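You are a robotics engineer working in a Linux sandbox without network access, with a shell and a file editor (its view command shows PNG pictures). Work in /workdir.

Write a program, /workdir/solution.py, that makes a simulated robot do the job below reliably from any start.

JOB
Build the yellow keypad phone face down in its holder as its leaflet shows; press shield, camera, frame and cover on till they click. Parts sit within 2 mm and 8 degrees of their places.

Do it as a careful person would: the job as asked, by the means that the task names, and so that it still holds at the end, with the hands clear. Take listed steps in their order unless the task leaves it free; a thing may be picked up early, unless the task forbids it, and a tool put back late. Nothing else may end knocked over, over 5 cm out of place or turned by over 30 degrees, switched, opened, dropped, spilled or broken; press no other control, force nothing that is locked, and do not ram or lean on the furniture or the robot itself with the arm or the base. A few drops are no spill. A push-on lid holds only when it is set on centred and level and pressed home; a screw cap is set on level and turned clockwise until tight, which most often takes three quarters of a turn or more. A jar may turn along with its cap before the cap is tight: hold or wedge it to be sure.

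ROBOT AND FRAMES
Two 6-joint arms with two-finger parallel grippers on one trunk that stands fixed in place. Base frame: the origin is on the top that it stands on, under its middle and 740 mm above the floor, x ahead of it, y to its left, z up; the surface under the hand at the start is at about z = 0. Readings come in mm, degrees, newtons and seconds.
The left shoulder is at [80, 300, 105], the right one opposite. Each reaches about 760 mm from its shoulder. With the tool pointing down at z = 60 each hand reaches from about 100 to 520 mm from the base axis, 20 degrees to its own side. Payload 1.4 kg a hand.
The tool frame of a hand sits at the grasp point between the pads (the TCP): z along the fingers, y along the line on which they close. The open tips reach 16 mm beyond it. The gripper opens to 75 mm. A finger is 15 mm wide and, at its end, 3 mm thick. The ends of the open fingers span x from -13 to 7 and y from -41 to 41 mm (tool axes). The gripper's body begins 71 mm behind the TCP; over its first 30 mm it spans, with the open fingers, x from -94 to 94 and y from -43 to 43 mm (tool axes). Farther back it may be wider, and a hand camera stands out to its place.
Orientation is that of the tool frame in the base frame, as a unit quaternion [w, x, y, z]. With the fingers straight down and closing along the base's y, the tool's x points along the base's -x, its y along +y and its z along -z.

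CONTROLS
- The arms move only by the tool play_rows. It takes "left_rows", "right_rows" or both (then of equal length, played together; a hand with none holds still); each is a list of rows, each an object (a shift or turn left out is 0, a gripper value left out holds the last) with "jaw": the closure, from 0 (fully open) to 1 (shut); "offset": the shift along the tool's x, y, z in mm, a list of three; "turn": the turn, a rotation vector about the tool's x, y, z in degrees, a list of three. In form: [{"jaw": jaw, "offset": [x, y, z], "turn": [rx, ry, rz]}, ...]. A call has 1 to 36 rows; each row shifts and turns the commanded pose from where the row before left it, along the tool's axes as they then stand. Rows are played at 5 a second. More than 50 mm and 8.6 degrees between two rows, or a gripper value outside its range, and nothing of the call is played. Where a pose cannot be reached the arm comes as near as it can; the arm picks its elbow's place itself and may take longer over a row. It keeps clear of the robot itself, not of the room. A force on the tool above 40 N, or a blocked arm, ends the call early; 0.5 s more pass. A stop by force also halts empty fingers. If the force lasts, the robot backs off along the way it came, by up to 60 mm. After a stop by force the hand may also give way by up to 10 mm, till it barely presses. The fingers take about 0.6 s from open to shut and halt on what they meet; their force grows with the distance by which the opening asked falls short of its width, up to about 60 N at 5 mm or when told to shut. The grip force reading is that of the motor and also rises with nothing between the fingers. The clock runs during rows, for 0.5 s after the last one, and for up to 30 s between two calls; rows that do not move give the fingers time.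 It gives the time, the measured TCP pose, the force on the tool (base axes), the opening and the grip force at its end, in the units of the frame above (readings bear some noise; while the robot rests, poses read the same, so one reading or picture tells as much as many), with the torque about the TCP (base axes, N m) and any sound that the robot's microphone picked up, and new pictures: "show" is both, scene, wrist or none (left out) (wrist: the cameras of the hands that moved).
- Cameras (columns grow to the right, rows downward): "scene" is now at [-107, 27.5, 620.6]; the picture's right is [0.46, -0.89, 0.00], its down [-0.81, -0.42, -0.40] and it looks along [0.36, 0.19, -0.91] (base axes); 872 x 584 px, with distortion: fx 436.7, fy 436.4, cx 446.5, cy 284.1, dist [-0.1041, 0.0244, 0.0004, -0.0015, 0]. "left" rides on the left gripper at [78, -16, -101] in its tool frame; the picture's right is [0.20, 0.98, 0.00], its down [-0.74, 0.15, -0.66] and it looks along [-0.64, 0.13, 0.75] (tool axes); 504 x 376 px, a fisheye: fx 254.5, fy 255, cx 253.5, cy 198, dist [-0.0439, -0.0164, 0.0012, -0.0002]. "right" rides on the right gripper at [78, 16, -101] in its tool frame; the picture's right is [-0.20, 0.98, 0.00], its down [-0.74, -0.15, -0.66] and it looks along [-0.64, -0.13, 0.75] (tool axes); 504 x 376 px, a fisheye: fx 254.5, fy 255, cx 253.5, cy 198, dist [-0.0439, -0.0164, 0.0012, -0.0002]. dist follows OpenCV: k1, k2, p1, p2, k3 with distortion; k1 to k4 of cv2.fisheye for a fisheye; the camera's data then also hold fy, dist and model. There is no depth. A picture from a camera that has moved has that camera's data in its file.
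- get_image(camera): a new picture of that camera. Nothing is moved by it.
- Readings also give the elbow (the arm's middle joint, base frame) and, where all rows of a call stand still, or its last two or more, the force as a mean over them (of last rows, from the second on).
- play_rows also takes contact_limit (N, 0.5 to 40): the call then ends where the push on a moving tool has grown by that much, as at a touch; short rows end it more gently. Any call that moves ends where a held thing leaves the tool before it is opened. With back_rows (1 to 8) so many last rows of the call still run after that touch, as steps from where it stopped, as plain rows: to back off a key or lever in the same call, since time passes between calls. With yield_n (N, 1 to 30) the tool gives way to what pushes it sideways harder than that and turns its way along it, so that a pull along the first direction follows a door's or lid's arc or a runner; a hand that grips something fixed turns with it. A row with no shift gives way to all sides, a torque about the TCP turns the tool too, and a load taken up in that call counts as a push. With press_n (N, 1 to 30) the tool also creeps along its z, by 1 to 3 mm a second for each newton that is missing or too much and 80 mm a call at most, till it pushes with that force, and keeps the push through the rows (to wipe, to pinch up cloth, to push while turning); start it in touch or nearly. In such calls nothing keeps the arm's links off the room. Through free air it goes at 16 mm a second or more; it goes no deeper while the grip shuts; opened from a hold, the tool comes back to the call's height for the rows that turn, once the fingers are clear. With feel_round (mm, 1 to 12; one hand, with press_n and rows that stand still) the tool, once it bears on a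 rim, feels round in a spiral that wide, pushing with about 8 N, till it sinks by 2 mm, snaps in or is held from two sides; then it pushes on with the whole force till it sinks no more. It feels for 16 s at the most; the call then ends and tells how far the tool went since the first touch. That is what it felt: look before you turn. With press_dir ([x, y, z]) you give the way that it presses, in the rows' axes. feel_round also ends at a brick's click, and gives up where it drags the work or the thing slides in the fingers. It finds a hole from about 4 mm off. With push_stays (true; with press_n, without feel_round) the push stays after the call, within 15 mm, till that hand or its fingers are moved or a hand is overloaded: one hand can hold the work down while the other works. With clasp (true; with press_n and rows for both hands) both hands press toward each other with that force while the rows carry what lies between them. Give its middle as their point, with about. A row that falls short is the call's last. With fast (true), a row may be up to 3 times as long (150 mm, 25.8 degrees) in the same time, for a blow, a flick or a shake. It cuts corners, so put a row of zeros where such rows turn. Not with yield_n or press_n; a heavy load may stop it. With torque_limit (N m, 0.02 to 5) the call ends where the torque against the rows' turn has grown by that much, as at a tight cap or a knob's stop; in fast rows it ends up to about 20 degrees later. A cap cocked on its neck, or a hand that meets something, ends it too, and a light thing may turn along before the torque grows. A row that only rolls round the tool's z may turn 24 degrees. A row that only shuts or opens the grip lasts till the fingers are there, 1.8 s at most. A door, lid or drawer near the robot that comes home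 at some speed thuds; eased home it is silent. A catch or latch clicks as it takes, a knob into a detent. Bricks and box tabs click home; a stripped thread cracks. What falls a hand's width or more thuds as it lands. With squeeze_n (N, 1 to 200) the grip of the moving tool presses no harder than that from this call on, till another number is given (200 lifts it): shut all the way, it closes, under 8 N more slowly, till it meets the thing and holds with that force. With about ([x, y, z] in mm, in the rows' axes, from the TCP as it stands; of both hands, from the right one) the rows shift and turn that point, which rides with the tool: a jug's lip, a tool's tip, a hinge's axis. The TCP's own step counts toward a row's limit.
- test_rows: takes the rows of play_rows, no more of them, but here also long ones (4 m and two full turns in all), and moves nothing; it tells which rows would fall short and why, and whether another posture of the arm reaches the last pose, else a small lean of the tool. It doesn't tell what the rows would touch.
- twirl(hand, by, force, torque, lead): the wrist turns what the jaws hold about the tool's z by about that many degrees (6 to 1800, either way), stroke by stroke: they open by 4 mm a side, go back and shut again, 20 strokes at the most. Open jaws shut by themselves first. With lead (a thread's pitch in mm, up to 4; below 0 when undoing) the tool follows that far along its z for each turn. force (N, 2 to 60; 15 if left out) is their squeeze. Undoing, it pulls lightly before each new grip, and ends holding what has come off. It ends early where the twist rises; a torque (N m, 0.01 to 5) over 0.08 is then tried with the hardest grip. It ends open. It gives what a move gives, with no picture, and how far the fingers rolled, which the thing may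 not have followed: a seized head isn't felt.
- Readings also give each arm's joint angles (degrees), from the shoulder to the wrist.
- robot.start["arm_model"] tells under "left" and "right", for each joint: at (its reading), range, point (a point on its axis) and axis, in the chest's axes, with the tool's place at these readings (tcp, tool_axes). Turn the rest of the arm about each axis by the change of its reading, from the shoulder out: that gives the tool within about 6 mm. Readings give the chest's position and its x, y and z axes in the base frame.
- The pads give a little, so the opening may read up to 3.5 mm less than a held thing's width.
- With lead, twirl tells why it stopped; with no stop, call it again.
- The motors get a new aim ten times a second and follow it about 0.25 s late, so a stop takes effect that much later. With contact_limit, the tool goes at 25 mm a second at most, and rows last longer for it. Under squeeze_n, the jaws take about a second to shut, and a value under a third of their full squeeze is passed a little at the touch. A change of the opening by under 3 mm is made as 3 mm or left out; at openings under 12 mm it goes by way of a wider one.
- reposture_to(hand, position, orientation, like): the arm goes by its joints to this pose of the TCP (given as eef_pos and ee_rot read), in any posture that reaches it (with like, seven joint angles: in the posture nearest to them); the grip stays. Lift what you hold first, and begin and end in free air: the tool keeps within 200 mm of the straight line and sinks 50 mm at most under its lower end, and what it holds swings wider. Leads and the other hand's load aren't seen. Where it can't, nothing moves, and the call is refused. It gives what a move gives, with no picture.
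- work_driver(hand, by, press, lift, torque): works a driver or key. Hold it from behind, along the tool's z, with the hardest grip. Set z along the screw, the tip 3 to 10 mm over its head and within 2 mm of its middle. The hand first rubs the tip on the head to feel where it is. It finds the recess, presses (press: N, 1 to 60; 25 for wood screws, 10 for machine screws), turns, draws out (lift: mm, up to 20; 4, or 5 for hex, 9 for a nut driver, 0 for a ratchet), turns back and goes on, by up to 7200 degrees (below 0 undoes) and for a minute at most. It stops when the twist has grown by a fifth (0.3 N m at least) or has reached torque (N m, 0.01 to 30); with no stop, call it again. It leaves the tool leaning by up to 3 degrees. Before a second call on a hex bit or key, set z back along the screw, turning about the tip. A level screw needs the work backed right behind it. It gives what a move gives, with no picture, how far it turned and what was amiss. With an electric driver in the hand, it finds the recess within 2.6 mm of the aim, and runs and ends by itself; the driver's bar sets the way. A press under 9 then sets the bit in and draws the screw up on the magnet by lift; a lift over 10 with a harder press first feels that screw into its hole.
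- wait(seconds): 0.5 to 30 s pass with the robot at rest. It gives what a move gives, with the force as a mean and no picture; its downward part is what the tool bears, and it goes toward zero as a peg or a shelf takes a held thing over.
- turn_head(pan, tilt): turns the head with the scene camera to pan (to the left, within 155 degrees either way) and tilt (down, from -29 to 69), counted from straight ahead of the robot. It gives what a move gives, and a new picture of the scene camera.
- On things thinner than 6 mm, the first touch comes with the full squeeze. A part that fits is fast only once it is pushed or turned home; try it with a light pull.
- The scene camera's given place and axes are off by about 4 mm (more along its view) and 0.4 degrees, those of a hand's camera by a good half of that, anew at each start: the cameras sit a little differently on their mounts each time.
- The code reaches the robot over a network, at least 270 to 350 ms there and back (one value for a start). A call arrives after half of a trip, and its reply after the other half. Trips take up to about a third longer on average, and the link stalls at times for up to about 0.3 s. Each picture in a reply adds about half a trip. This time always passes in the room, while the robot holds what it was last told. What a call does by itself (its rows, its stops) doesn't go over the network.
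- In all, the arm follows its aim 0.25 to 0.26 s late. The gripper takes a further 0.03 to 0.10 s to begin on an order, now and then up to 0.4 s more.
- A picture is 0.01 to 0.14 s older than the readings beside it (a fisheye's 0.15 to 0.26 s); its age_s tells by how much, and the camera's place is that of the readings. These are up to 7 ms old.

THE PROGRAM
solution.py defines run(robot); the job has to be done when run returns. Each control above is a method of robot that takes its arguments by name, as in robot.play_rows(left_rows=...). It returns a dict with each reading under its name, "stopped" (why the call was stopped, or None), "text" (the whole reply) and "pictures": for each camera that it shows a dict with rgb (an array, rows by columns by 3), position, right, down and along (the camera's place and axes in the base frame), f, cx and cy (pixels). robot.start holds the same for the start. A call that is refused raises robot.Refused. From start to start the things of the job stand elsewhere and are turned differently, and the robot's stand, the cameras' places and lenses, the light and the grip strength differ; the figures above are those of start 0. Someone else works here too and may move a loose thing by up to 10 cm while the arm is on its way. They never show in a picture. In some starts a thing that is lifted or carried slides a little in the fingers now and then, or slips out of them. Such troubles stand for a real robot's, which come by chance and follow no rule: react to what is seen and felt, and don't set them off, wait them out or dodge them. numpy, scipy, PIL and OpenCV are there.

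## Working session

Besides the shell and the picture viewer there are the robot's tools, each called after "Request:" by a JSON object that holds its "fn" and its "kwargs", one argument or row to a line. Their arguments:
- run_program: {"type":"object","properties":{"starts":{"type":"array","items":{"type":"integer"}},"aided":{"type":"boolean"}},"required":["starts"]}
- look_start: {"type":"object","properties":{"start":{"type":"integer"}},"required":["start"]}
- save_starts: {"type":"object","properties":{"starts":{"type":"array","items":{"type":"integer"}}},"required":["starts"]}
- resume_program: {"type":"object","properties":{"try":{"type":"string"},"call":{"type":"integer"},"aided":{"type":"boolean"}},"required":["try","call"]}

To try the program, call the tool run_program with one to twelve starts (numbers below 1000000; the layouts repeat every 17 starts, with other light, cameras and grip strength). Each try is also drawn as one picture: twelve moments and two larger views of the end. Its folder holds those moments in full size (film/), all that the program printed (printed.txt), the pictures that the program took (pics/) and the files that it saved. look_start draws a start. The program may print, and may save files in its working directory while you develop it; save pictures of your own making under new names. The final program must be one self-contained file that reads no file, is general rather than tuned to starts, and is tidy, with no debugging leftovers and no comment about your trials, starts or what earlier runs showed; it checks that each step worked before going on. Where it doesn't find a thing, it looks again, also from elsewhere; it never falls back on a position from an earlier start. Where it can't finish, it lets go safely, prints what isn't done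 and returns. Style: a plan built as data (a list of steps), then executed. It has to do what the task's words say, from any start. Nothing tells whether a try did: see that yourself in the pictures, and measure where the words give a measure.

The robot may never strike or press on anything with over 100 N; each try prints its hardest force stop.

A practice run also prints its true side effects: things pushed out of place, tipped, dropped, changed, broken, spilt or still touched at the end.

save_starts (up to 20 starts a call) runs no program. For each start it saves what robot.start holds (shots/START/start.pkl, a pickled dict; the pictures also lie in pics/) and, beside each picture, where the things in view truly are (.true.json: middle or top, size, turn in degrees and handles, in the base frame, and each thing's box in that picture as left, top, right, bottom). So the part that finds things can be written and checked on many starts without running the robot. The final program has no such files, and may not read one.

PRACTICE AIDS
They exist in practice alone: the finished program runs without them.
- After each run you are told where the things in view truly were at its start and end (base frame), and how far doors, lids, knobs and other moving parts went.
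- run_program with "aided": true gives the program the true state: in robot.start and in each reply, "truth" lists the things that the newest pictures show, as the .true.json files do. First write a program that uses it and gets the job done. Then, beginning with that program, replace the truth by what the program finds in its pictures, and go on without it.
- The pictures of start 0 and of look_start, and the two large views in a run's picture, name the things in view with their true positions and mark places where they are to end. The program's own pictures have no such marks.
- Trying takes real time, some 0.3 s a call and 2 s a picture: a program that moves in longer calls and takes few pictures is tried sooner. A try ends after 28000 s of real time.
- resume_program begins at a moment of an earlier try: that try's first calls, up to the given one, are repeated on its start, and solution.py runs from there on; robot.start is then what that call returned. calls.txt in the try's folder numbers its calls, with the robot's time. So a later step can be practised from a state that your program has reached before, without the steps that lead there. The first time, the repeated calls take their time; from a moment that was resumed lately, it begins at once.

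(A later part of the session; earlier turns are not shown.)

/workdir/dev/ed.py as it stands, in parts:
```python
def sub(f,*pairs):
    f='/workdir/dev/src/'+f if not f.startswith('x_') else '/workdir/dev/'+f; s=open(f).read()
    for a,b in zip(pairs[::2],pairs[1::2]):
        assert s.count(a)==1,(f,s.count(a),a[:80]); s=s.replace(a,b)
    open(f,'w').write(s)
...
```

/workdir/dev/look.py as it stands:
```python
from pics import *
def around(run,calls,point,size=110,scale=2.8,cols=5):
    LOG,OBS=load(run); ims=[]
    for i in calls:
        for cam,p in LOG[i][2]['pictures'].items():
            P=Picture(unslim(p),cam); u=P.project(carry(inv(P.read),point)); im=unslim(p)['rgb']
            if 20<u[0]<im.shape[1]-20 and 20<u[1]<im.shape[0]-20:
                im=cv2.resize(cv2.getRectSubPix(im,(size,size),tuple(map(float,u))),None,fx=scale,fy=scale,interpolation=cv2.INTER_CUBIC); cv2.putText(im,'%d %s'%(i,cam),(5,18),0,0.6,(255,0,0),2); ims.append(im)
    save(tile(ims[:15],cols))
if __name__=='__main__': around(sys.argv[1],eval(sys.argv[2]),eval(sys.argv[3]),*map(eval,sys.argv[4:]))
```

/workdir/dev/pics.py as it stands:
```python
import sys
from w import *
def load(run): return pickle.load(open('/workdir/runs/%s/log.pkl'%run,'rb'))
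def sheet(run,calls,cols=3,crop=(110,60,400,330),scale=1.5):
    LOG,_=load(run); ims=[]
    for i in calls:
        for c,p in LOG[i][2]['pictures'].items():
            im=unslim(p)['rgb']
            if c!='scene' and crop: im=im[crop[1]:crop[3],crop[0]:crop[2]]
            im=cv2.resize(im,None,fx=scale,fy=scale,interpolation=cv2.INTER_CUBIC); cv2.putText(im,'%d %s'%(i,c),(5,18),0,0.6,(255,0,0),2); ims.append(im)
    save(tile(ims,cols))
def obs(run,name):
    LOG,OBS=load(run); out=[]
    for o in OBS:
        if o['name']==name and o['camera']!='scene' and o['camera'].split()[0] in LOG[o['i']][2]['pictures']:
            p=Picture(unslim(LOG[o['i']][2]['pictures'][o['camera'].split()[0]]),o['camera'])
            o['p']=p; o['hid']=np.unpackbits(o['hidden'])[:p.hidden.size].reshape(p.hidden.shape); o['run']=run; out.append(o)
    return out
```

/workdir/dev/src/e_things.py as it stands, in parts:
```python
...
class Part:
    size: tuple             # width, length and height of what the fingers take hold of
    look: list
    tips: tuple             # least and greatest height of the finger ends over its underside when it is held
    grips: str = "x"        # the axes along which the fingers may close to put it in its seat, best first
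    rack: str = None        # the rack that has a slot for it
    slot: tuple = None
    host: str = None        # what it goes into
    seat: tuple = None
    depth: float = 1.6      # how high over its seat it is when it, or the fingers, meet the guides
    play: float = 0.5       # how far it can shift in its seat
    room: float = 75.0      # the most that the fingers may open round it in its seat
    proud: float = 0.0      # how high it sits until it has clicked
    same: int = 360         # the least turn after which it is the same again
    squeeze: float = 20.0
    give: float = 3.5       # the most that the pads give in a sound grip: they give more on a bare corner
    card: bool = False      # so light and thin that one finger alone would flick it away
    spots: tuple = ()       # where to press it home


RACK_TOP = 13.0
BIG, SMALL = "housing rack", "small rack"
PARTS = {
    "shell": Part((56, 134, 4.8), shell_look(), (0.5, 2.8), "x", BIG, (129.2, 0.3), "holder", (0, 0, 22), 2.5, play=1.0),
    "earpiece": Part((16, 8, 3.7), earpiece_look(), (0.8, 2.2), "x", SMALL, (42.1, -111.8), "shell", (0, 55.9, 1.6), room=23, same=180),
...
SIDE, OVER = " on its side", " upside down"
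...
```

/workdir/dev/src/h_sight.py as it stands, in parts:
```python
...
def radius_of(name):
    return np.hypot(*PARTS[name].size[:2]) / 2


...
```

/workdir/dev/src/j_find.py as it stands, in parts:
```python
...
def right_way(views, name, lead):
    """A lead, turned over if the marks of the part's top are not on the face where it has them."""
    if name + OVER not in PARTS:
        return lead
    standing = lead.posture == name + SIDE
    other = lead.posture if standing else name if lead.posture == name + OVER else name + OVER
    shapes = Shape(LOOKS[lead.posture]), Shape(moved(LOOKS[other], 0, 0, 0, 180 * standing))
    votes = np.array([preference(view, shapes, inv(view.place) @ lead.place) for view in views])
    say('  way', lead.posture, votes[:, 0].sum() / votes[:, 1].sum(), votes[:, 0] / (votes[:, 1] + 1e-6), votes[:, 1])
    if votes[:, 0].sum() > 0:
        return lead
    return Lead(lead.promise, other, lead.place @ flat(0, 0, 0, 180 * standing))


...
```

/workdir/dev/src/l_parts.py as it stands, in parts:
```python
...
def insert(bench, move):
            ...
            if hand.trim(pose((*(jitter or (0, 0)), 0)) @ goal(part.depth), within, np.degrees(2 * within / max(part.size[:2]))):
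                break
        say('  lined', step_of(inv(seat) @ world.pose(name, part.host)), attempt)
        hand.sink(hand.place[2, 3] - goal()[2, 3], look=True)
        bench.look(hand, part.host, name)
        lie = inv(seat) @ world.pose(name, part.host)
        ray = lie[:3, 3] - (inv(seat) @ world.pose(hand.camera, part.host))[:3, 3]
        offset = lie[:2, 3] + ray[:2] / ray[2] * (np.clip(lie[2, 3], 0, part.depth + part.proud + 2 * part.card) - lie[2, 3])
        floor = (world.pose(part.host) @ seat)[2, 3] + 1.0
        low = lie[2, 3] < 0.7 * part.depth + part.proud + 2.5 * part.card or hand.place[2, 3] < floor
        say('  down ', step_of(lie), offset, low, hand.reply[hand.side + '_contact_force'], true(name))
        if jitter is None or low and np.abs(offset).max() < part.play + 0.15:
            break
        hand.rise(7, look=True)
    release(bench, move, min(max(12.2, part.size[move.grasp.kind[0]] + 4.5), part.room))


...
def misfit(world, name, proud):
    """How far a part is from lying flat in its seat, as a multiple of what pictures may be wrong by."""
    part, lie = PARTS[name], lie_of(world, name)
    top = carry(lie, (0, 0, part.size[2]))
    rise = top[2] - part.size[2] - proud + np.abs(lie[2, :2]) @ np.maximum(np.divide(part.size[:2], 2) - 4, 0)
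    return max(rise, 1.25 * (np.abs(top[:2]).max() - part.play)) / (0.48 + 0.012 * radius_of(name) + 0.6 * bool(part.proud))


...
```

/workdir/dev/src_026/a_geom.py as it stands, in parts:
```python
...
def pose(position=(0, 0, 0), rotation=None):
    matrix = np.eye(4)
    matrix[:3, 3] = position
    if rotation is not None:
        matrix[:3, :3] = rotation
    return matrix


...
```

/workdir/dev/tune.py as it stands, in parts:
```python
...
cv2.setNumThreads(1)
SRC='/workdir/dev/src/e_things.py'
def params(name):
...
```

```bash
cd /workdir/dev; cat > rs.py <<'EOF'
import re,sys,glob,collections,numpy as np
np.set_printoptions(precision=2,suppress=True,linewidth=200)
D=collections.defaultdict(list)
for pat in sys.argv[1:]:
  for f in sorted(glob.glob(f'/workdir/runs/{pat}*/lines.txt')):
    for l in open(f):
        m=re.match(r'\[(\d+)\] RESULT (\w+) \[(.*?)\] misfit (\S+) (\d) (\[.*\])',l)
        if m:
            t=eval(m[6]); D[m[2]].append((f.split('/')[3],int(m[1]),np.array(m[3].split(),float),float(m[4]),int(m[5]),t))
for n,v in D.items():
    ok=[x for x in v if x[5][3] is not None and x[5][3]<=0]
    a=np.array([x[2] for x in ok]); mf=np.array([x[3] for x in ok])
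    print(f'{n:9s}',len(ok),'mean',a.mean(0),'sd',a.std(0),'misfit>1:',(mf>1).sum(),'max',mf.max())
if 'motor' in D:
    for x in D['motor']: print(x[0],x[1],x[2],x[3],x[4],x[5][1:])
EOF
python rs.py 026 027 028 029
```

```text
shell     47 mean [ 0.   -0.34  0.27 -0.05 -0.13 -0.07] sd [0.18 0.2  0.19 0.08 0.26 0.17] misfit>1: 0 max 0.63
earpiece  32 mean [ 0.09 -0.03  0.09  0.37 -0.64 -0.39] sd [0.16 0.24 0.12 4.74 0.89 0.65] misfit>1: 0 max 0.73
keypad    32 mean [ 0.08 -0.06 -0.    0.01 -0.22 -0.05] sd [0.13 0.11 0.08 0.22 0.22 0.22] misfit>1: 0 max 0.44
display   32 mean [ 0.01 -0.07  0.16  0.13 -0.01 -0.02] sd [0.14 0.2  0.07 0.12 0.18 0.2 ] misfit>1: 0 max 0.46
board     16 mean [ 0.15 -0.03 -0.19 -0.22 -0.16 -0.01] sd [0.27 0.26 0.17 0.09 0.37 0.08] misfit>1: 0 max 0.4
camera    16 mean [-0.1  -0.18  1.39 -0.57 -0.58 -1.11] sd [0.27 0.27 0.18 2.67 2.35 2.26] misfit>1: 0 max 0.56
shield    16 mean [-0.08 -0.15  1.21 -0.21 -0.02 -0.06] sd [0.19 0.29 0.09 0.64 0.4  0.34] misfit>1: 0 max 0.21
motor     29 mean [ 0.19 -0.2   0.26 -0.1  -0.24  0.44] sd [0.23 0.19 0.26 0.92 1.96 0.56] misfit>1: 3 max 1.68
lamp      26 mean [-0.02  0.04  0.27  0.34 -1.16 -0.72] sd [0.28 0.29 0.14 2.07 3.   1.15] misfit>1: 2 max 1.07
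sim       22 mean [-0.03  0.04 -0.1   1.54  0.82 -0.17] sd [0.17 0.17 0.11 0.45 0.43 0.36] misfit>1: 0 max 0.52
speaker   22 mean [-0.13 -0.05  0.12 -0.7   0.27  1.32] sd [0.31 0.2  0.19 1.06 0.53 0.78] misfit>1: 0 max 0.95
frame     11 mean [ 0.07 -0.07  1.43 -0.09 -0.   -0.02] sd [0.25 0.26 0.25 0.08 0.19 0.14] misfit>1: 0 max 0.42
battery   11 mean [ 0.15 -0.18  0.11 -0.03  0.1   0.12] sd [0.19 0.07 0.06 0.09 0.17 0.16] misfit>1: 0 max 0.36
cover     11 mean [-0.08 -0.1   1.31  0.03  0.05 -0.  ] sd [0.28 0.19 0.24 0.12 0.11 0.09] misfit>1: 0 max 0.29
026_start0 280 [-0.18 -0.08 -0.06  1.4   1.01  0.6 ] 0.05 3 [[29.0, 34.0], -90.0, 0]
026_start1 258 [ 0.6  -0.19  0.33  0.43 -1.35  0.63] 0.61 3 [[29.0, 34.0], -90.0, 0]
026_start1 432 [ 0.36 -0.32  0.3   0.34 -0.17  0.54] 0.55 3 [[29.0, 34.0], -90.0, 0]
026_start14 371 [ 0.29 -0.42  0.4  -0.39  1.32  0.68] 0.73 3 [[29.0, 34.0], -90.0, 0]
026_start8 321 [ 0.49 -0.52  0.37 -0.94 -2.26 -0.28] 0.72 3 [[29.0, 34.0], -91.0, 0]
026_start8 411 [-0.16 -0.7   0.51 -0.23  4.33  1.56] 0.88 3 [[29.0, 34.0], -90.0, 0]
028_start0 245 [ 0.24 -0.22 -0.14 -0.35 -2.56  0.44] -0.22 3 [[29.0, 34.0], -90.0, 0]
028_start0 380 [ 0.23 -0.32 -0.04 -0.61 -1.28 -0.32] -0.01 3 [[29.0, 34.0], -90.0, 0]
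028_start14 274 [ 0.18 -0.07  0.15 -0.71  0.12  0.76] 0.34 3 [[29.0, 34.0], -90.0, 0]
028_start14 419 [-0.28 -0.29  0.22  0.66  0.07 -0.37] 0.45 3 [[29.0, 34.0], -90.0, 0]
028_start2 275 [ 0.42  0.12  0.05  0.36 -2.31  1.56] 0.11 3 [[29.0, 34.0], -89.0, 0]
028_start4 272 [ 0.4  -0.21  0.62 -4.06  1.84  0.55] 1.48 3 [[29.0, 35.0], -90.0, 4]
028_start4 295 [ 0.34  0.21  0.21 -1.86  2.3   0.64] 0.55 3 [[29.0, 34.0], -90.0, 0]
028_start4 408 [ 0.01  0.05  0.21 -1.29  1.84  1.12] 0.5 3 [[29.0, 34.0], -90.0, 0]
029_start20 247 [ 0.31 -0.33  0.21 -0.59 -0.32 -0.87] 0.42 3 [[29.0, 34.0], -90.0, 0]
029_start20 339 [ 0.34 -0.22  0.12 -1.06 -0.33 -0.01] 0.31 3 [[29.0, 34.0], -90.0, 0]
029_start22 270 [ 0.46 -0.28  0.14 -1.05 -2.45  0.05] 0.35 3 [[29.0, 34.0], -90.0, 0]
029_start22 371 [ 0.33 -0.23  0.18 -0.25  0.2   0.56] 0.33 3 [[29.0, 34.0], -90.0, 0]
029_start23 256 [ 0.75 -0.74  0.86 -3.76 -1.42  1.48] 1.86 3 [[29.0, 35.0], -89.0, 5]
029_start23 283 [ 0.4  -0.33  0.19 -0.51 -0.13  0.49] 0.38 3 [[29.0, 34.0], -90.0, 0]
029_start23 413 [ 0.3  -0.24  0.17  0.43 -0.33  0.02] 0.34 3 [[29.0, 34.0], -90.0, 0]
029_start24 248 [-0.01 -0.18  0.78 -0.9  -1.72  0.37] 1.43 3 [[29.0, 34.0], -91.0, 0]
029_start24 317 [-0.12  0.49  0.1  -0.54 -4.32 -0.57] 0.21 1 [[29.0, 35.0], -90.0, 10]
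029_start24 360 [-0.01 -0.35  0.42  1.78  2.68  0.12] 0.91 3 [[29.0, 34.0], -91.0, 0]
029_start26 286 [ 0.32 -0.11  0.19 -1.51 -0.01 -0.18] 0.49 3 [[29.0, 34.0], -91.0, 0]
029_start26 384 [-0.08 -0.23  0.18  0.18  2.07  0.22] 0.33 3 [[29.0, 34.0], -90.0, 0]
029_start27 260 [ 0.3  -0.35  0.23 -4.55 -1.89 -0.44] 0.85 3 [[29.0, 35.0], -90.0, 4]
029_start27 427 [-0.19 -0.25 -0.22 -0.05 -0.49  0.24] -0.37 3 [[29.0, 34.0], -90.0, 0]
029_start28 266 [ 0.23 -0.01  0.89  1.33  0.76  0.99] 1.68 3 [[29.0, 34.0], -90.0, 0]
029_start28 309 [ 0.37 -0.18  0.88  1.45 -1.87  0.32] 1.66 3 [[29.0, 34.0], -90.0, 0]
029_start28 325 [ 0.21 -0.1   0.28 -0.46 -4.75  0.84] 0.5 3 [[29.0, 34.0], -90.0, 0]
029_start28 451 [-0.01  0.01  0.19  1.2   1.96  0.67] 0.44 3 [[29.0, 34.0], -90.0, 0]
029_start29 288 [-0.06  0.02  0.31  0.38 -3.32  1.36] 0.55 3 [[29.0, 34.0], 91.0, 0]
```

```bash
cd /workdir/dev; cat >> rs.py <<'EOF'
print('----')
for n,v in D.items():
    for x in v:
        if n!='motor' and (x[5][3] is None or x[5][3]>0 or x[3]>0.9): print(n,x[0],x[1],x[2],x[3],x[4],x[5][1:])
EOF
python rs.py 021 022 023 024 025 026 027 028 029 | awk '/----/,0'; python look.py 029_start28 "range(263,267)" "(379,-15,31)"
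```

```text
----
keypad 026_start0 75 [-0.48 -0.26  0.67 -0.02  1.92  0.07] 1.49 3 [[22.0, 29.0], -90.0, 2]
camera 026_start14 204 [-0.39 -0.54  0.26 -1.89  0.52 -1.23] -0.08 3 [[29.0, 33.0], 90.0, 180]
camera 026_start14 243 [ 0.01  0.13  0.24 -1.68 -1.95 -1.79] -0.28 3 [[29.0, 33.0], -180.0, 180]
lamp 029_start28 354 [ 0.22 -0.14  0.57 -0.78 -5.53 -1.21] 1.01 3 [[29.0, 33.0], -1.0, 0]
lamp 029_start28 386 [ 0.39 -0.38  0.62 -0.3  -8.39 -2.57] 1.07 3 [[29.0, 33.0], 0.0, 0]
sim 029_start29 344 [-0.01 -2.37  0.51 -4.6   1.28  1.41] 3.45 3 [[29.0, 32.0], -89.0, 6]
sim 029_start29 355 [-0.04 -2.35  0.57 -5.06  1.07  1.37] 3.39 3 [[29.0, 32.0], -89.0, 6]
sim 029_start29 366 [-0.01 -2.28  0.55 -4.92  0.53  1.29] 3.26 3 [[29.0, 32.0], -89.0, 6]
sim 029_start29 384 [-0.59 -2.58  0.64 -5.94  0.97 -0.1 ] 3.82 3 [[29.0, 32.0], -90.0, 7]
sim 029_start29 397 [-0.69 -2.07  0.59 -5.12  1.06 -1.46] 2.86 3 [[29.0, 32.0], -92.0, 7]
sim 029_start29 408 [-0.61 -2.16  0.69 -5.3   0.81 -1.35] 3.03 3 [[29.0, 32.0], -92.0, 7]
sim 029_start29 421 [-0.64 -2.09  0.57 -4.71  1.29 -1.42] 2.92 3 [[29.0, 32.0], -92.0, 7]
sim 029_start29 432 [-0.62 -2.09  0.61 -5.04  1.01 -1.58] 2.9 3 [[29.0, 32.0], -92.0, 7]
sim 029_start29 443 [-0.62 -2.08  0.6  -5.23  0.94 -1.45] 2.88 3 [[29.0, 32.0], -92.0, 7]
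sim 029_start29 458 [-0.59 -2.07  0.64 -5.38  1.27 -1.29] 2.85 3 [[29.0, 32.0], -92.0, 7]
sim 029_start29 469 [-0.61 -2.13  0.65 -4.86  1.19 -1.34] 2.98 3 [[29.0, 32.0], -92.0, 7]
sim 029_start29 480 [-0.62 -2.12  0.64 -5.35  1.09 -1.44] 2.95 3 [[29.0, 32.0], -92.0, 7]
sim 029_start29 493 [-0.76 -1.6   1.16  5.71  6.11 -3.34] 3.69 3 [[28.0, 33.0], -93.0, 8]
speaker 028_start4 387 [ 0.28 -1.83  0.39 -6.16  0.24  0.49] 1.76 3 [[29.0, 36.0], -91.0, 8]
speaker 029_start28 448 [ 0.31  0.04  0.48 -0.6   0.72  2.61] 0.95 3 [[29.0, 34.0], -90.0, 0]
```

View /workdir/tmp/a.png

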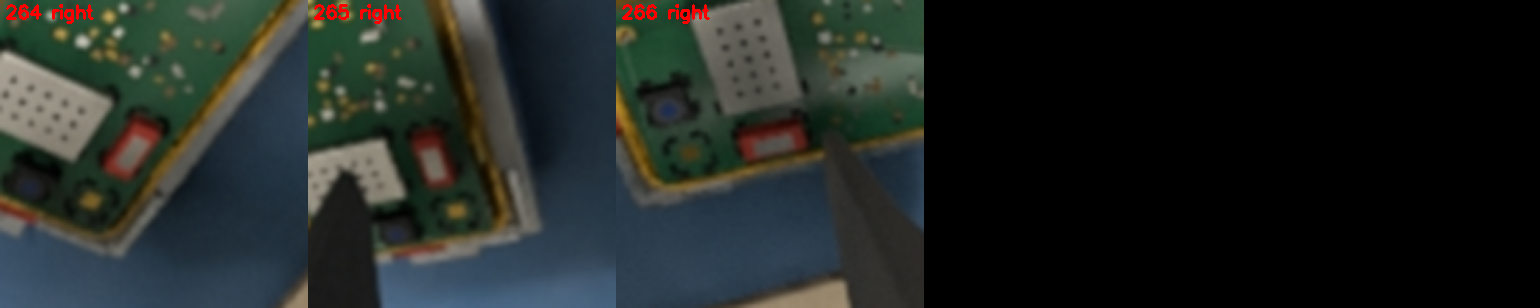

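```bash
cd /workdir/dev; cat > e_tmp.py <<'EOF'
from ed import *
sub('l_parts.py',
'''    rise = top[2] - part.size[2] - proud + np.abs(lie[2, :2]) @ np.maximum(np.divide(part.size[:2], 2) - 4, 0)
    return max(rise, 1.25 * (np.abs(top[:2]).max() - part.play)) / (0.48 + 0.012 * radius_of(name) + 0.6 * bool(part.proud))
''','''    rise = top[2] - part.size[2] - proud + np.abs(lie[2, :2]) @ np.maximum(np.divide(part.size[:2], 2) - 4, 3.5)
    excess = max(rise - 0.55 * (min(part.size[:2]) < 10), 1.25 * (np.abs(top[:2]).max() - part.play))
    return excess / (0.48 + 0.012 * radius_of(name) + 0.6 * bool(part.proud))
''')
EOF
python e_tmp.py; grep -h "  way" -A1 ../runs/02[4-9]*/lines.txt | grep -v "^--" | paste - - | sed -E 's/\[[0-9. ]+\]\s+\[[0-9]+\]  FOUND/ FOUND/' | cut -c1-230; grep -n "def preference" -A22 src/c_vision.py
```

```text
[70]   way shield 0.76 [0.96 0.62 0.67]  FOUND shield None [ 471.64 -183.73    0.02   -0.02   -0.     42.42] [[472.0, -184.0, 2.0], [0.0, 4.0], 43.0, 0]
[85]   way shield 0.66 [0.57 0.79 0.64]  FOUND shield None [ 470.26 -184.58   -0.01   -0.01   -0.     42.63] [[472.0, -184.0, 2.0], [0.0, 4.0], 43.0, 0]
[101]   way shield 0.78 [0.74 0.78 0.8 ]  FOUND shield None [ 469.55 -184.36    0.     -0.     -0.     42.63] [[472.0, -184.0, 2.0], [0.0, 4.0], 43.0, 0]
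[113]   way shield 0.26 [-0.29  0.66  0.43]  FOUND shield None [ 469.65 -183.71    0.01   -0.01   -0.     42.32] [[472.0, -184.0, 2.0], [0.0, 4.0], 43.0, 0]
[128]   way shield 0.72 [0.85 0.6  0.69]  FOUND shield None [ 470.13 -183.5    -0.     -0.02   -0.01   42.66] [[472.0, -184.0, 2.0], [0.0, 4.0], 43.0, 0]
[143]   way shield 0.60 [0.78 0.41 0.54]  FOUND shield None [ 469.84 -184.23   -0.02   -0.01   -0.01   42.63] [[472.0, -184.0, 2.0], [0.0, 4.0], 43.0, 0]
[159]   way shield 0.58 [0.63 0.63 0.52]  FOUND shield None [ 470.53 -184.02    0.01   -0.02    0.     42.4 ] [[472.0, -184.0, 2.0], [0.0, 4.0], 43.0, 0]
[176]   way lamp 0.74 [0.74 0.63 0.88]  FOUND lamp small rack [287.68  19.32   6.34   0.02   0.    69.4 ] [[290.0, 19.0, 8.0], [6.0, 10.0], -111.0, 0]
[210]   way lamp on its side 1.72 [2.37 1.66 0.66]  FOUND lamp on its side small rack [282.18  56.14  13.14   0.18  -0.03 -84.88] [[283.0, 56.0, 17.0], [13.0, 21.0], 90.0, 90]
[232]   way lamp upside down 0.98 [1.   0.96 0.99]  FOUND lamp upside down housing rack [287.48 266.84   6.22   0.01  -0.     3.93] [[288.0, 267.0, 8.0], [6.0, 10.0], 94.0, 180]
[246]   way lamp upside down 0.98 [0.98 0.96 0.99]  FOUND lamp upside down housing rack [287.54 266.64   6.39  -0.07   0.01   3.89] [[288.0, 267.0, 8.0], [6.0, 10.0], 94.0, 180]
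[264]   way lamp upside down 0.99 [0.98 0.99 1.  ]  FOUND lamp upside down housing rack [287.65 266.97   6.49   0.04  -0.03   3.31] [[288.0, 267.0, 8.0], [6.0, 10.0], 94.0, 180]
[283]   way lamp on its side 0.82 [0.83 0.62 0.92]  FOUND lamp on its side small rack [281.98  59.89  13.03   0.01   0.03  46.74] [[283.0, 60.0, 17.0], [13.0, 21.0], 48.0, 90]
[305]   way lamp 1.28 [1.39 1.22 1.24]  FOUND lamp housing rack [289.29 265.88   6.57  -0.13  -0.37   2.41] [[289.0, 266.0, 8.0], [6.0, 10.0], 94.0, 0]
[68]   way speaker 1.27 [1.38 1.25 1.16]  FOUND speaker housing rack [215.02  35.48   6.18   0.06   0.03  80.33] [[216.0, 36.0, 8.0], [6.0, 11.0], -100.0, 0]
[65]   way motor on its side -0.57 [-0.48 -0.4  -0.92]  FOUND motor on its side small rack [ 353.04 -129.88   13.02   -0.2     0.12  -90.91] [[354.0, -130.0, 17.0], [13.0, 20.0], -99.0, 90]
[84]   way motor on its side 1.22 [1.16 1.29 1.22]  FOUND motor on its side small rack [ 282.13 -206.     13.08    0.15    0.17   91.05] [[283.0, -206.0, 16.0], [13.0, 18.0], 1.0, 180]
[103]   way motor upside down 1.35 [1.46 1.25 1.23]  FOUND motor upside down small rack [ 361.02 -128.57   13.48   16.17    0.36  133.29] [[361.0, -129.0, 16.0], [13.0, 18.0], -45.0, 180]
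[117]   way motor upside down 1.31 [1.35 1.26 1.32]  FOUND motor upside down small rack [ 358.91 -133.56   13.37   16.36   -0.96  137.39] [[359.0, -134.0, 16.0], [13.0, 18.0], -41.0, 180]
[135]   way motor upside down 0.82 [0.82 0.77 0.86]  FOUND motor upside down small rack [ 355.99 -128.26   14.02    5.49   39.03   10.44] [[356.0, -129.0, 17.0], [13.0, 20.0], 81.0, 90]
[153]   way motor 0.72 [0.69 0.7  0.82]  FOUND motor small rack [ 354.13 -124.28   12.9     0.17    0.02  132.64] [[354.0, -125.0, 16.0], [13.0, 18.0], 133.0, 0]
[187]   way shield 2.60 [2.84 2.67 2.44]  FOUND shield None [427.23 241.22   0.01   0.01  -0.02 173.68] [[425.0, 242.0, 2.0], [0.0, 4.0], -6.0, 0]
[287]   way lamp 0.86 [0.73 1.04 0.72]  FOUND lamp small rack [460.15 -28.26   7.26  13.95 -21.75  -3.16] [[457.0, -27.0, 8.0], [6.0, 10.0], 88.0, 0]
[211]   way shield 1.93 [1.94 1.92 1.92]  FOUND shield None [ 417.2  -376.39   -0.01    0.01   -0.    151.15] [[416.0, -377.0, 2.0], [0.0, 4.0], -29.0, 0]
[299]   way lamp on its side -0.66 [ 0.52 -1.54 -0.54]  FOUND lamp on its side small rack [ 440.12 -346.      0.03    0.      0.    -28.18] [[439.0, -347.0, 4.0], [0.0, 8.0], 151.0, 90]
[316]   way lamp 1.09 [1.04 1.01 1.19]  FOUND lamp small rack [ 286.   -225.62   12.92   -0.      0.     39.54] [[285.0, -227.0, 15.0], [13.0, 17.0], 40.0, 0]
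[206]   way shield 0.91 [1.12 0.81 0.68]  FOUND shield None [117.65  16.88   0.02  -0.07   0.02  56.52] [[118.0, 17.0, 2.0], [0.0, 4.0], -123.0, 0]
[216]   way shield 0.91 [0.93 0.83 0.94]  FOUND shield None [185.66  69.58  -0.    -0.03  -0.01 107.73] [[186.0, 70.0, 2.0], [0.0, 4.0], -72.0, 0]
[281]   way lamp 0.74 [0.89 0.78 0.57]  FOUND lamp None [511.88 251.92   0.06  -0.    -0.     3.42] [[512.0, 253.0, 2.0], [0.0, 4.0], -177.0, 0]
[225]   way shield 1.81 [1.79 1.99 1.57]  FOUND shield None [ 484.36 -121.36    0.02    0.     -0.01   32.9 ] [[483.0, -122.0, 2.0], [0.0, 4.0], 33.0, 0]
[301]   way lamp 0.90 [0.73 1.   0.98]  FOUND lamp None [485.68 -22.04   0.01   0.    -0.    91.9 ] [[485.0, -22.0, 2.0], [0.0, 4.0], -89.0, 0]
[200]   way shield 1.11 [1.27 0.9  1.29]  FOUND shield None [ 210.4  -120.63    0.02   -0.     -0.02  125.18] [[211.0, -121.0, 2.0], [0.0, 4.0], -55.0, 0]
[276]   way lamp 0.81 [0.86 0.61 0.88]  FOUND lamp None [ 220.43 -123.58    0.02    0.     -0.     82.27] [[221.0, -124.0, 2.0], [0.0, 4.0], -97.0, 0]
[204]   way shield 2.23 [2.48 1.96 2.3 ]  FOUND shield small rack [ 252.45 -270.91    6.06    0.02    0.02   86.29] [[252.0, -270.0, 8.0], [6.0, 10.0], 86.0, 0]
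[283]   way lamp 0.99 [1.03 0.88 1.03]  FOUND lamp None [ 189.1  -300.02    0.03    0.      0.     45.2 ] [[189.0, -299.0, 2.0], [0.0, 4.0], -135.0, 0]
[206]   way shield 1.23 [1.3  1.27 1.1 ]  FOUND shield small rack [ 482.84 -330.77    6.11    0.02   -0.01  144.31] [[483.0, -332.0, 8.0], [6.0, 10.0], -36.0, 0]
[302]   way lamp 1.17 [1.08 1.26 1.18]  FOUND lamp housing rack [408.55   9.96   6.35   0.     0.01  16.72] [[408.0, 9.0, 8.0], [6.0, 10.0], 17.0, 0]
[183]   way shield 1.55 [1.81 1.54 1.26]  FOUND shield None [497.08  28.79   0.02   0.04  -0.     4.56] [[496.0, 28.0, 2.0], [0.0, 4.0], 4.0, 0]
[357]   way motor 1.22 [1.51 0.92 1.22]  FOUND motor holder [379.09 -14.49  29.77   0.     0.01  89.84] [[379.0, -14.0, 31.0], [29.0, 34.0], -91.0, 0]
[366]   way lamp 1.16 [1.2  0.96 1.25]  FOUND lamp None [446.78   7.89   0.01   0.17   0.05  52.64] [[446.0, 8.0, 2.0], [0.0, 4.0], -40.0, 0]
[230]   way shield 1.61 [1.39 1.72 1.88]  FOUND shield None [488.15 -42.32   0.01  -0.01  -0.02  74.19] [[486.0, -42.0, 2.0], [0.0, 4.0], 74.0, 0]
[292]   way lamp 0.91 [1.03 0.81 0.81]  FOUND lamp None [446.67 -80.81   0.02   0.     0.01  -2.72] [[445.0, -80.0, 2.0], [0.0, 4.0], 87.0, 0]
[208]   way shield 2.52 [2.68 2.45 2.39]  FOUND shield None [122.56  87.96   0.    -0.06   0.01   2.37] [[122.0, 89.0, 2.0], [0.0, 4.0], 2.0, 0]
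[301]   way lamp -0.03 [-0.16  0.2  -0.02]  FOUND lamp upside down small rack [227.83 -55.82   6.4    0.    -0.01  -0.54] [[228.0, -54.0, 8.0], [6.0, 10.0], -1.0, 0]
[311]   way lamp 0.04 [-0.13  0.09  0.18]  FOUND lamp small rack [227.22 -55.36   6.38  -0.    -0.    -0.47] [[228.0, -54.0, 8.0], [6.0, 10.0], -1.0, 0]
[201]   way shield 2.04 [2.01 2.24 1.97]  FOUND shield None [241.56 109.37   0.02  -0.    -0.04 115.45] [[241.0, 109.0, 2.0], [0.0, 4.0], 115.0, 0]
[331]   way lamp 0.89 [0.98 0.72 0.95]  FOUND lamp None [185.46 -77.73   0.01   0.     0.    53.55] [[186.0, -78.0, 2.0], [0.0, 4.0], 144.0, 0]
[204]   way shield 1.56 [1.66 1.46 1.55]  FOUND shield None [446.23 -92.48   0.01  -0.01  -0.02 117.23] [[445.0, -92.0, 2.0], [0.0, 4.0], -63.0, 0]
[248]   way motor on its side -0.75 [-0.71 -0.68 -0.79]  FOUND motor on its side holder [ 377.55 -113.83   29.7    -0.      0.02   -1.54] [[377.0, -113.0, 33.0], [29.0, 38.0], 180.0, 90]
[265]   way motor 0.82 [0.86 0.76 0.92]  FOUND motor small rack [ 284.56 -234.41   13.02   -0.     -0.02  131.52] [[283.0, -234.0, 16.0], [13.0, 18.0], 132.0, 0]
[294]   way lamp 0.91 [0.93 0.86 0.94]  FOUND lamp None [ 170.35 -113.54    0.01   -0.     -0.     20.9 ] [[169.0, -113.0, 2.0], [0.0, 4.0], 22.0, 0]
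197:def preference(picture, shapes, place):
198-    """By how much the first of two shapes with the same outline explains a picture better than the second."""
199-    cell = 0.7 * np.linalg.norm(place[:3, 3]) / picture.focal[0]
200-    sheet, soft = Sheet(shapes[0].low - 12, shapes[0].high + 12, shapes[0].level, cell), SOFT / 0.7
201-    image, valid = sheet.sample(picture, place)
202-    fronts = [sheet.paint(shape, inv(place)[:3, 3]) for shape in shapes]
203-    inside = valid * (blur(np.minimum(fronts[0].cover, fronts[1].cover), soft) > 0.9)
204-    one, other, seen = ((colours - spread(colours, inside, 3.5)) @ OPPONENT.T * inside[..., None]
205-                        for colours in [dress(front, None, image, valid, cell, soft)[0] for front in fronts] + [image])
206-    return float(((other - seen) ** 2).sum() - ((one - seen) ** 2).sum()), float(((one - other) ** 2).sum())
207-
208-
209-@dataclass
210-class Fit:
211-    place: np.ndarray        # the thing's pose in the camera's frame
212-    information: np.ndarray  # what the picture told about that pose
213-    match: float = 0.0       # 1 where picture and model agree fully
214-    seen: float = 0.0        # the share of the thing's edges that is in view
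215-    pattern: float = 0.0
216-    outline: float = 0.0
217-    tone: float = 0.0
218-    surprise: float = 0.0    # how far it lies from the guess, in standard deviations
219-    taken: bool = False      # whether the map has accepted it
```

```bash
cd /workdir/dev; awk '/===== fit lamp/,/===== fit sim/' ../runs/029_start27/lines.txt | grep -v "   see" | cut -c1-220;  awk '/===== fit display/,/===== check/' ../runs/029_start27/lines.txt | grep -v "   see" | cut -c1-220
```

```text
[260] ===== fit lamp
[261]  scout [310.   199.18   0.  ] 0 lamp [('side', 0.33, [332.0, 151.0, 30.0]), ('side', 0.19, [368.0, 155.0, 31.0])]
[261]  scout [310.   199.18   0.  ] 0 lamp [('down', 0.33, [398.0, 167.0, 29.0]), ('down', 0.32, [395.0, 168.0, 33.0])]
[262]  scout [460.   199.18   0.  ] 0 lamp [('down', 0.39, [398.0, 169.0, 34.0]), ('side', 0.35, [436.0, 168.0, 2.0])]
[262]  scout [460.   199.18   0.  ] 0 lamp [('side', 0.45, [379.0, 185.0, 29.0]), ('side', 0.45, [378.0, 186.0, 34.0])]
[265]  confirm lamp on its side -0.00 [380.66 184.07  25.12  -0.    -0.06  -1.9 ] 0.06 3 [[228.0, -54.0, 8.0], [6.0, 10.0], -1.0, 0]
[266]  scout [460.    49.18   0.  ] 0 lamp [('down', 0.3, [541.0, 81.0, 3.0]), ('side', 0.22, [366.0, 75.0, 3.0])]
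[266]  scout [460.    49.18   0.  ] 0 lamp [('down', 0.44, [398.0, 167.0, 32.0]), ('down', 0.43, [399.0, 168.0, 30.0])]
[267]  scout [310.    49.18   0.  ] 0 lamp [('side', 0.31, [369.0, 151.0, 31.0]), ('lamp', 0.31, [228.0, -57.0, 3.0])]
[267]  scout [310.    49.18   0.  ] 0 lamp [('down', 0.52, [396.0, 167.0, 33.0]), ('down', 0.51, [399.0, 168.0, 30.0])]
[270]  confirm lamp upside down 0.10 [402.77 149.35  29.19   0.09   0.01  72.61] 0.09 3 [[228.0, -54.0, 8.0], [6.0, 10.0], -1.0, 0]
[271]  scout [160.    49.18   0.  ] 0 lamp [('lamp', 0.31, [228.0, -55.0, 7.0]), ('down', 0.31, [221.0, 69.0, 8.0])]
[273]  scout [ 160.   -100.82    0.  ] 0 lamp [('side', 0.23, [245.0, -102.0, 2.0]), ('side', 0.21, [251.0, -104.0, 2.0])]
[274]  scout [ 310.   -100.82    0.  ] 0 lamp [('down', 0.32, [361.0, -33.0, 5.0]), ('lamp', 0.29, [228.0, -55.0, 4.0])]
[275]  scout [ 460.   -100.82    0.  ] 0 lamp [('down', 0.15, [398.0, -30.0, 5.0]), ('lamp', 0.08, [435.0, -30.0, 18.0])]
[277]  scout [460.   349.18   0.  ] 0 lamp [('down', 0.37, [522.0, 383.0, 3.0]), ('side', 0.33, [558.0, 323.0, 1.0])]
[278]  scout [310.   349.18   0.  ] 0 lamp [('down', 0.21, [290.0, 360.0, 4.0]), ('side', 0.2, [362.0, 273.0, 9.0])]
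[279]  scout [160.   349.18   0.  ] 0 lamp [('side', 0.22, [258.0, 377.0, 2.0]), ('down', 0.18, [127.0, 266.0, 5.0])]
[280]  scout [160.   199.18   0.  ] 0 lamp [('down', 0.3, [252.0, 177.0, 3.0]), ('side', 0.21, [248.0, 178.0, 2.0])]
[283]  confirm lamp on its side 0.24 [521.52 383.68  -1.13   0.13   0.04  93.94] 0.12 3 [[228.0, -54.0, 8.0], [6.0, 10.0], -1.0, 0]
[286]  confirm lamp on its side 0.19 [431.66 170.02  14.63  -0.    -0.01  86.96] 0.01 3 [[228.0, -54.0, 8.0], [6.0, 10.0], -1.0, 0]
[289]  confirm lamp upside down 0.04 [531.87 241.6   12.86  26.88  20.69  67.07] 31.95 3 [[228.0, -54.0, 8.0], [6.0, 10.0], -1.0, 0]
[290]  scout [332.57 341.65   0.  ] 75 lamp [('down', 0.23, [276.0, 275.0, 4.0]), ('down', 0.19, [392.0, 434.0, 6.0])]
[291]  scout [332.57 341.65   0.  ] -75 lamp [('side', 0.22, [415.0, 442.0, 21.0]), ('side', 0.18, [405.0, 432.0, 3.0])]
[292]  scout [362.17 509.05   0.  ] 75 lamp [('down', 0.09, [318.0, 504.0, 12.0]), ('down', 0.07, [405.0, 494.0, 2.0])]
[293]  scout [362.17 509.05   0.  ] -75 lamp [('side', 0.26, [417.0, 460.0, 21.0]), ('side', 0.23, [403.0, 509.0, 11.0])]
[294]  scout [292.2    6.41   0.  ] 75 lamp [('lamp', 0.63, [229.0, -55.0, 0.0]), ('lamp', 0.62, [229.0, -55.0, 3.0])]
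[298]  confirm lamp 0.35 [227.66 -55.39   6.54  -0.03  -0.12  -4.61] 0.13 3 [[228.0, -54.0, 8.0], [6.0, 10.0], -1.0, 0]
[301]  confirm lamp 0.62 [227.82 -55.84   7.31   0.01  -0.29  -0.54] 0.29 3 [[228.0, -54.0, 8.0], [6.0, 10.0], -1.0, 0]
[301]   way lamp -0.03 [-0.16  0.2  -0.02] [119154.79  64644.41  97133.79]
[301]  FOUND lamp upside down small rack [227.83 -55.82   6.4    0.    -0.01  -0.54] [[228.0, -54.0, 8.0], [6.0, 10.0], -1.0, 0]
[301] right lamp upside down kind (1, 270, -1) hold [ -1.54   0.     4.5  -68.88   0.   166.3 ] open 20 clear 1.29 to small rack [-35.2 -90.1  13.    0.    0.  -45. ] tip 95 cost 77.61
[304]   feel lamp upside down 8.92
[306] TROUBLE the fingers do not get round the lamp upside down
[311]  confirm lamp 0.60 [227.23 -55.39   7.08  -0.02  -0.12  -0.47] 0.12 3 [[228.0, -54.0, 8.0], [6.0, 10.0], -1.0, 0]
[311]   way lamp 0.04 [-0.13  0.09  0.18] [100910.24  90112.3   93353.53]
[311]  FOUND lamp small rack [227.22 -55.36   6.38  -0.    -0.    -0.47] [[228.0, -54.0, 8.0], [6.0, 10.0], -1.0, 0]
[311] left lamp kind (1, 90, 0) hold [0.9  0.   1.25 0.   0.   0.  ] open 20 clear 1.28 to housing rack [129.2   0.3   6.    0.    0.  180. ] tip 0.00 cost 28.28
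[315]   feel lamp -0.66
[319]   pick err [ 0.51 -1.09  0.38 -0.33 -0.13  0.02]
[321]   in hand [ 0.56 -0.01  0.51  0.   -0.4   0.  ] 7.00
[328] left lamp kind (0, 270, 0) hold [ -0.    -0.9    1.25  -0.    -0.   -90.  ] open 20 clear 0.66 to board [-16.   53.2   1.1   0.    0.  180. ] tip 0.00 cost 6.81
[331]   feel lamp -0.62
[331]   pick err [-1.86 -0.14 -0.81 -0.05  0.77  0.82]
[333]   in hand [-2.04  0.03 -1.06  0.    0.78  0.  ] 7.00
[334]   in hand [-2.03  0.03 -1.15  0.    0.66  0.  ] 7.00
[337]   lined [-0.39 -1.57 10.13 -1.46  0.05 -0.02] 1
[338]   down  [ 0.06  0.25  1.18  0.12 -0.3  -0.06] [0.06 0.25] False [-2.4, 1.8, 4.1] [[398.0, 186.0, 34.0], [31.0, 36.0], 90.0, 1]
[339]   lined [-0.15 -0.55  3.43 -0.46 -0.16 -0.05] 0
[340]   down  [-0.07 -0.35  1.14 -0.11 -0.31  0.04] [-0.07 -0.35] False [-1.5, 0.4, 4.1] [[398.0, 186.0, 34.0], [31.0, 36.0], 90.0, 1]
[346]   lined [-0.44 -2.52 10.41 -1.72  0.08  0.08] 5
[347]   down  [ 0.04 -1.18  1.18 -0.27 -0.36  0.1 ] [ 0.04 -1.18] False [-2.0, 0.1, 3.3] [[399.0, 186.0, 34.0], [31.0, 36.0], 90.0, 1]
[351]   lined [-0.69 -0.86  8.24 -1.32  0.26  0.01] 3
[352]   down  [-0.25  0.1   1.03 -0.11 -0.09  0.05] [-0.25  0.1 ] True [-2.6, 0.6, 3.2] [[398.0, 185.0, 34.0], [31.0, 36.0], 90.0, 1]
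[358] RESULT lamp [-0.3   0.43  0.11  2.47 -1.06 -0.01] misfit 0.19 3 [[398.0, 185.0, 31.0], [29.0, 33.0], 90.0, 0]
[358] ===== fit sim
[86] ===== fit display
[87]  scout [160.   199.18   0.  ] 0 display [('play', 0.64, [158.0, 265.0, -2.0]), ('play', 0.61, [157.0, 265.0, -2.0])]
[87]  scout [160.   199.18   0.  ] 0 shield [('ield', 0.57, [123.0, 88.0, -1.0]), ('ield', 0.35, [262.0, 170.0, 0.0])]
[87]  scout [160.   199.18   0.  ] 0 lamp [('lamp', 0.07, [150.0, 240.0, 3.0]), ('lamp', 0.07, [262.0, 170.0, 3.0])]
[90]  confirm display 0.71 [157.42 264.87  -1.73  -0.21  -0.21  23.42] 0.30 3 [[156.0, 266.0, 2.0], [0.0, 4.0], 23.0, 0]
[102]  confirm display 0.70 [156.56 265.04   0.81   0.53  -0.05  23.28] 0.53 3 [[156.0, 266.0, 2.0], [0.0, 4.0], 23.0, 0]
[102]  FOUND display None [156.59 265.06   0.03   0.01  -0.    23.29] [[156.0, 266.0, 2.0], [0.0, 4.0], 23.0, 0]
[106] left display kind (1, 90, 0) hold [0.9  0.   0.95 0.   0.   0.  ] open 64 clear 0.97 to housing rack [129.2   0.3   6.    0.    0.   90. ] tip 0.00 cost 24.80
[110]   feel display 0.53
[110]   pick err [-1.26  0.81 -0.88 -0.19  2.18  0.31]
[112]   in hand [-0.61  0.01 -0.83  0.17  1.43 -0.19] 51.00
[113] TROUBLE the left arm stopped short: out of reach
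[128]  confirm display 0.72 [325.49 297.64   5.46  -0.23   0.24 -11.95] 0.34 3 [[325.0, 298.0, 8.0], [6.0, 10.0], -12.0, 0]
[128]  FOUND display housing rack [325.49 297.65   6.25  -0.01   0.01 -11.95] [[325.0, 298.0, 8.0], [6.0, 10.0], -12.0, 0]
[128] left display kind (0, 90, 0) hold [ 0.    0.9   0.95  0.    0.   90.  ] open 54 clear 0.91 to shell [ 0.  21.1  1.6  0.   0.   0. ] tip 0.00 cost 8.02
[131]   feel display 0.12
[131]   pick err [-0.6  -0.1  -0.88 -0.24  0.08  0.07]
[133]   in hand [-0.25 -0.06 -0.95  0.05 -0.06  0.1 ] 41.10
[134]   in hand [-0.15 -0.07 -0.99  0.02 -0.15  0.09] 41.10
[137]   lined [ 0.5   2.03 10.75  1.76 -0.4  -0.17] 1
[138]   down  [-0.15 -0.16  0.27  0.12  0.13 -0.36] [-0.15 -0.16] True [-0.3, 1.1, 4.1] [[366.0, 170.0, 26.0], [23.0, 28.0], -90.0, 0]
[144] RESULT display [-0.17 -0.08  0.22  0.27  0.03 -0.06] misfit 0.38 3 [[366.0, 170.0, 25.0], [24.0, 27.0], -90.0, 0]
[144] ===== check shell earpiece keypad display
```

```bash
cd /workdir/dev; cat > e_tmp.py <<'EOF'
from ed import *
sub('e_things.py',
'''    spots: tuple = ()       # where to press it home
''','''    spots: tuple = ()       # where to press it home

    @property
    def tiny(self):
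        """Whether it is narrower than a finger, and hardly covers enough pixels to show its height."""
        return min(self.size[:2]) < 10
''')
sub('l_parts.py',
'''0.55 * (min(part.size[:2]) < 10)''','''0.55 * part.tiny''',
'''        floor = (world.pose(part.host) @ seat)[2, 3] + 1.0
''','''        floor = (world.pose(part.host) @ seat)[2, 3] + 1.0 + 0.6 * part.tiny
''')
sub('j_find.py',
'''    if votes[:, 0].sum() > 0:
        return lead
''','''    benefit = {name: 0.35, name + OVER: -0.35}.get(lead.posture, 0.0)
    if votes[:, 0].sum() + benefit * votes[:, 1].sum() > 0:
        return lead
''')
EOF
python e_tmp.py; ./mk.sh x_dev.py
```

```text
(no output)
```

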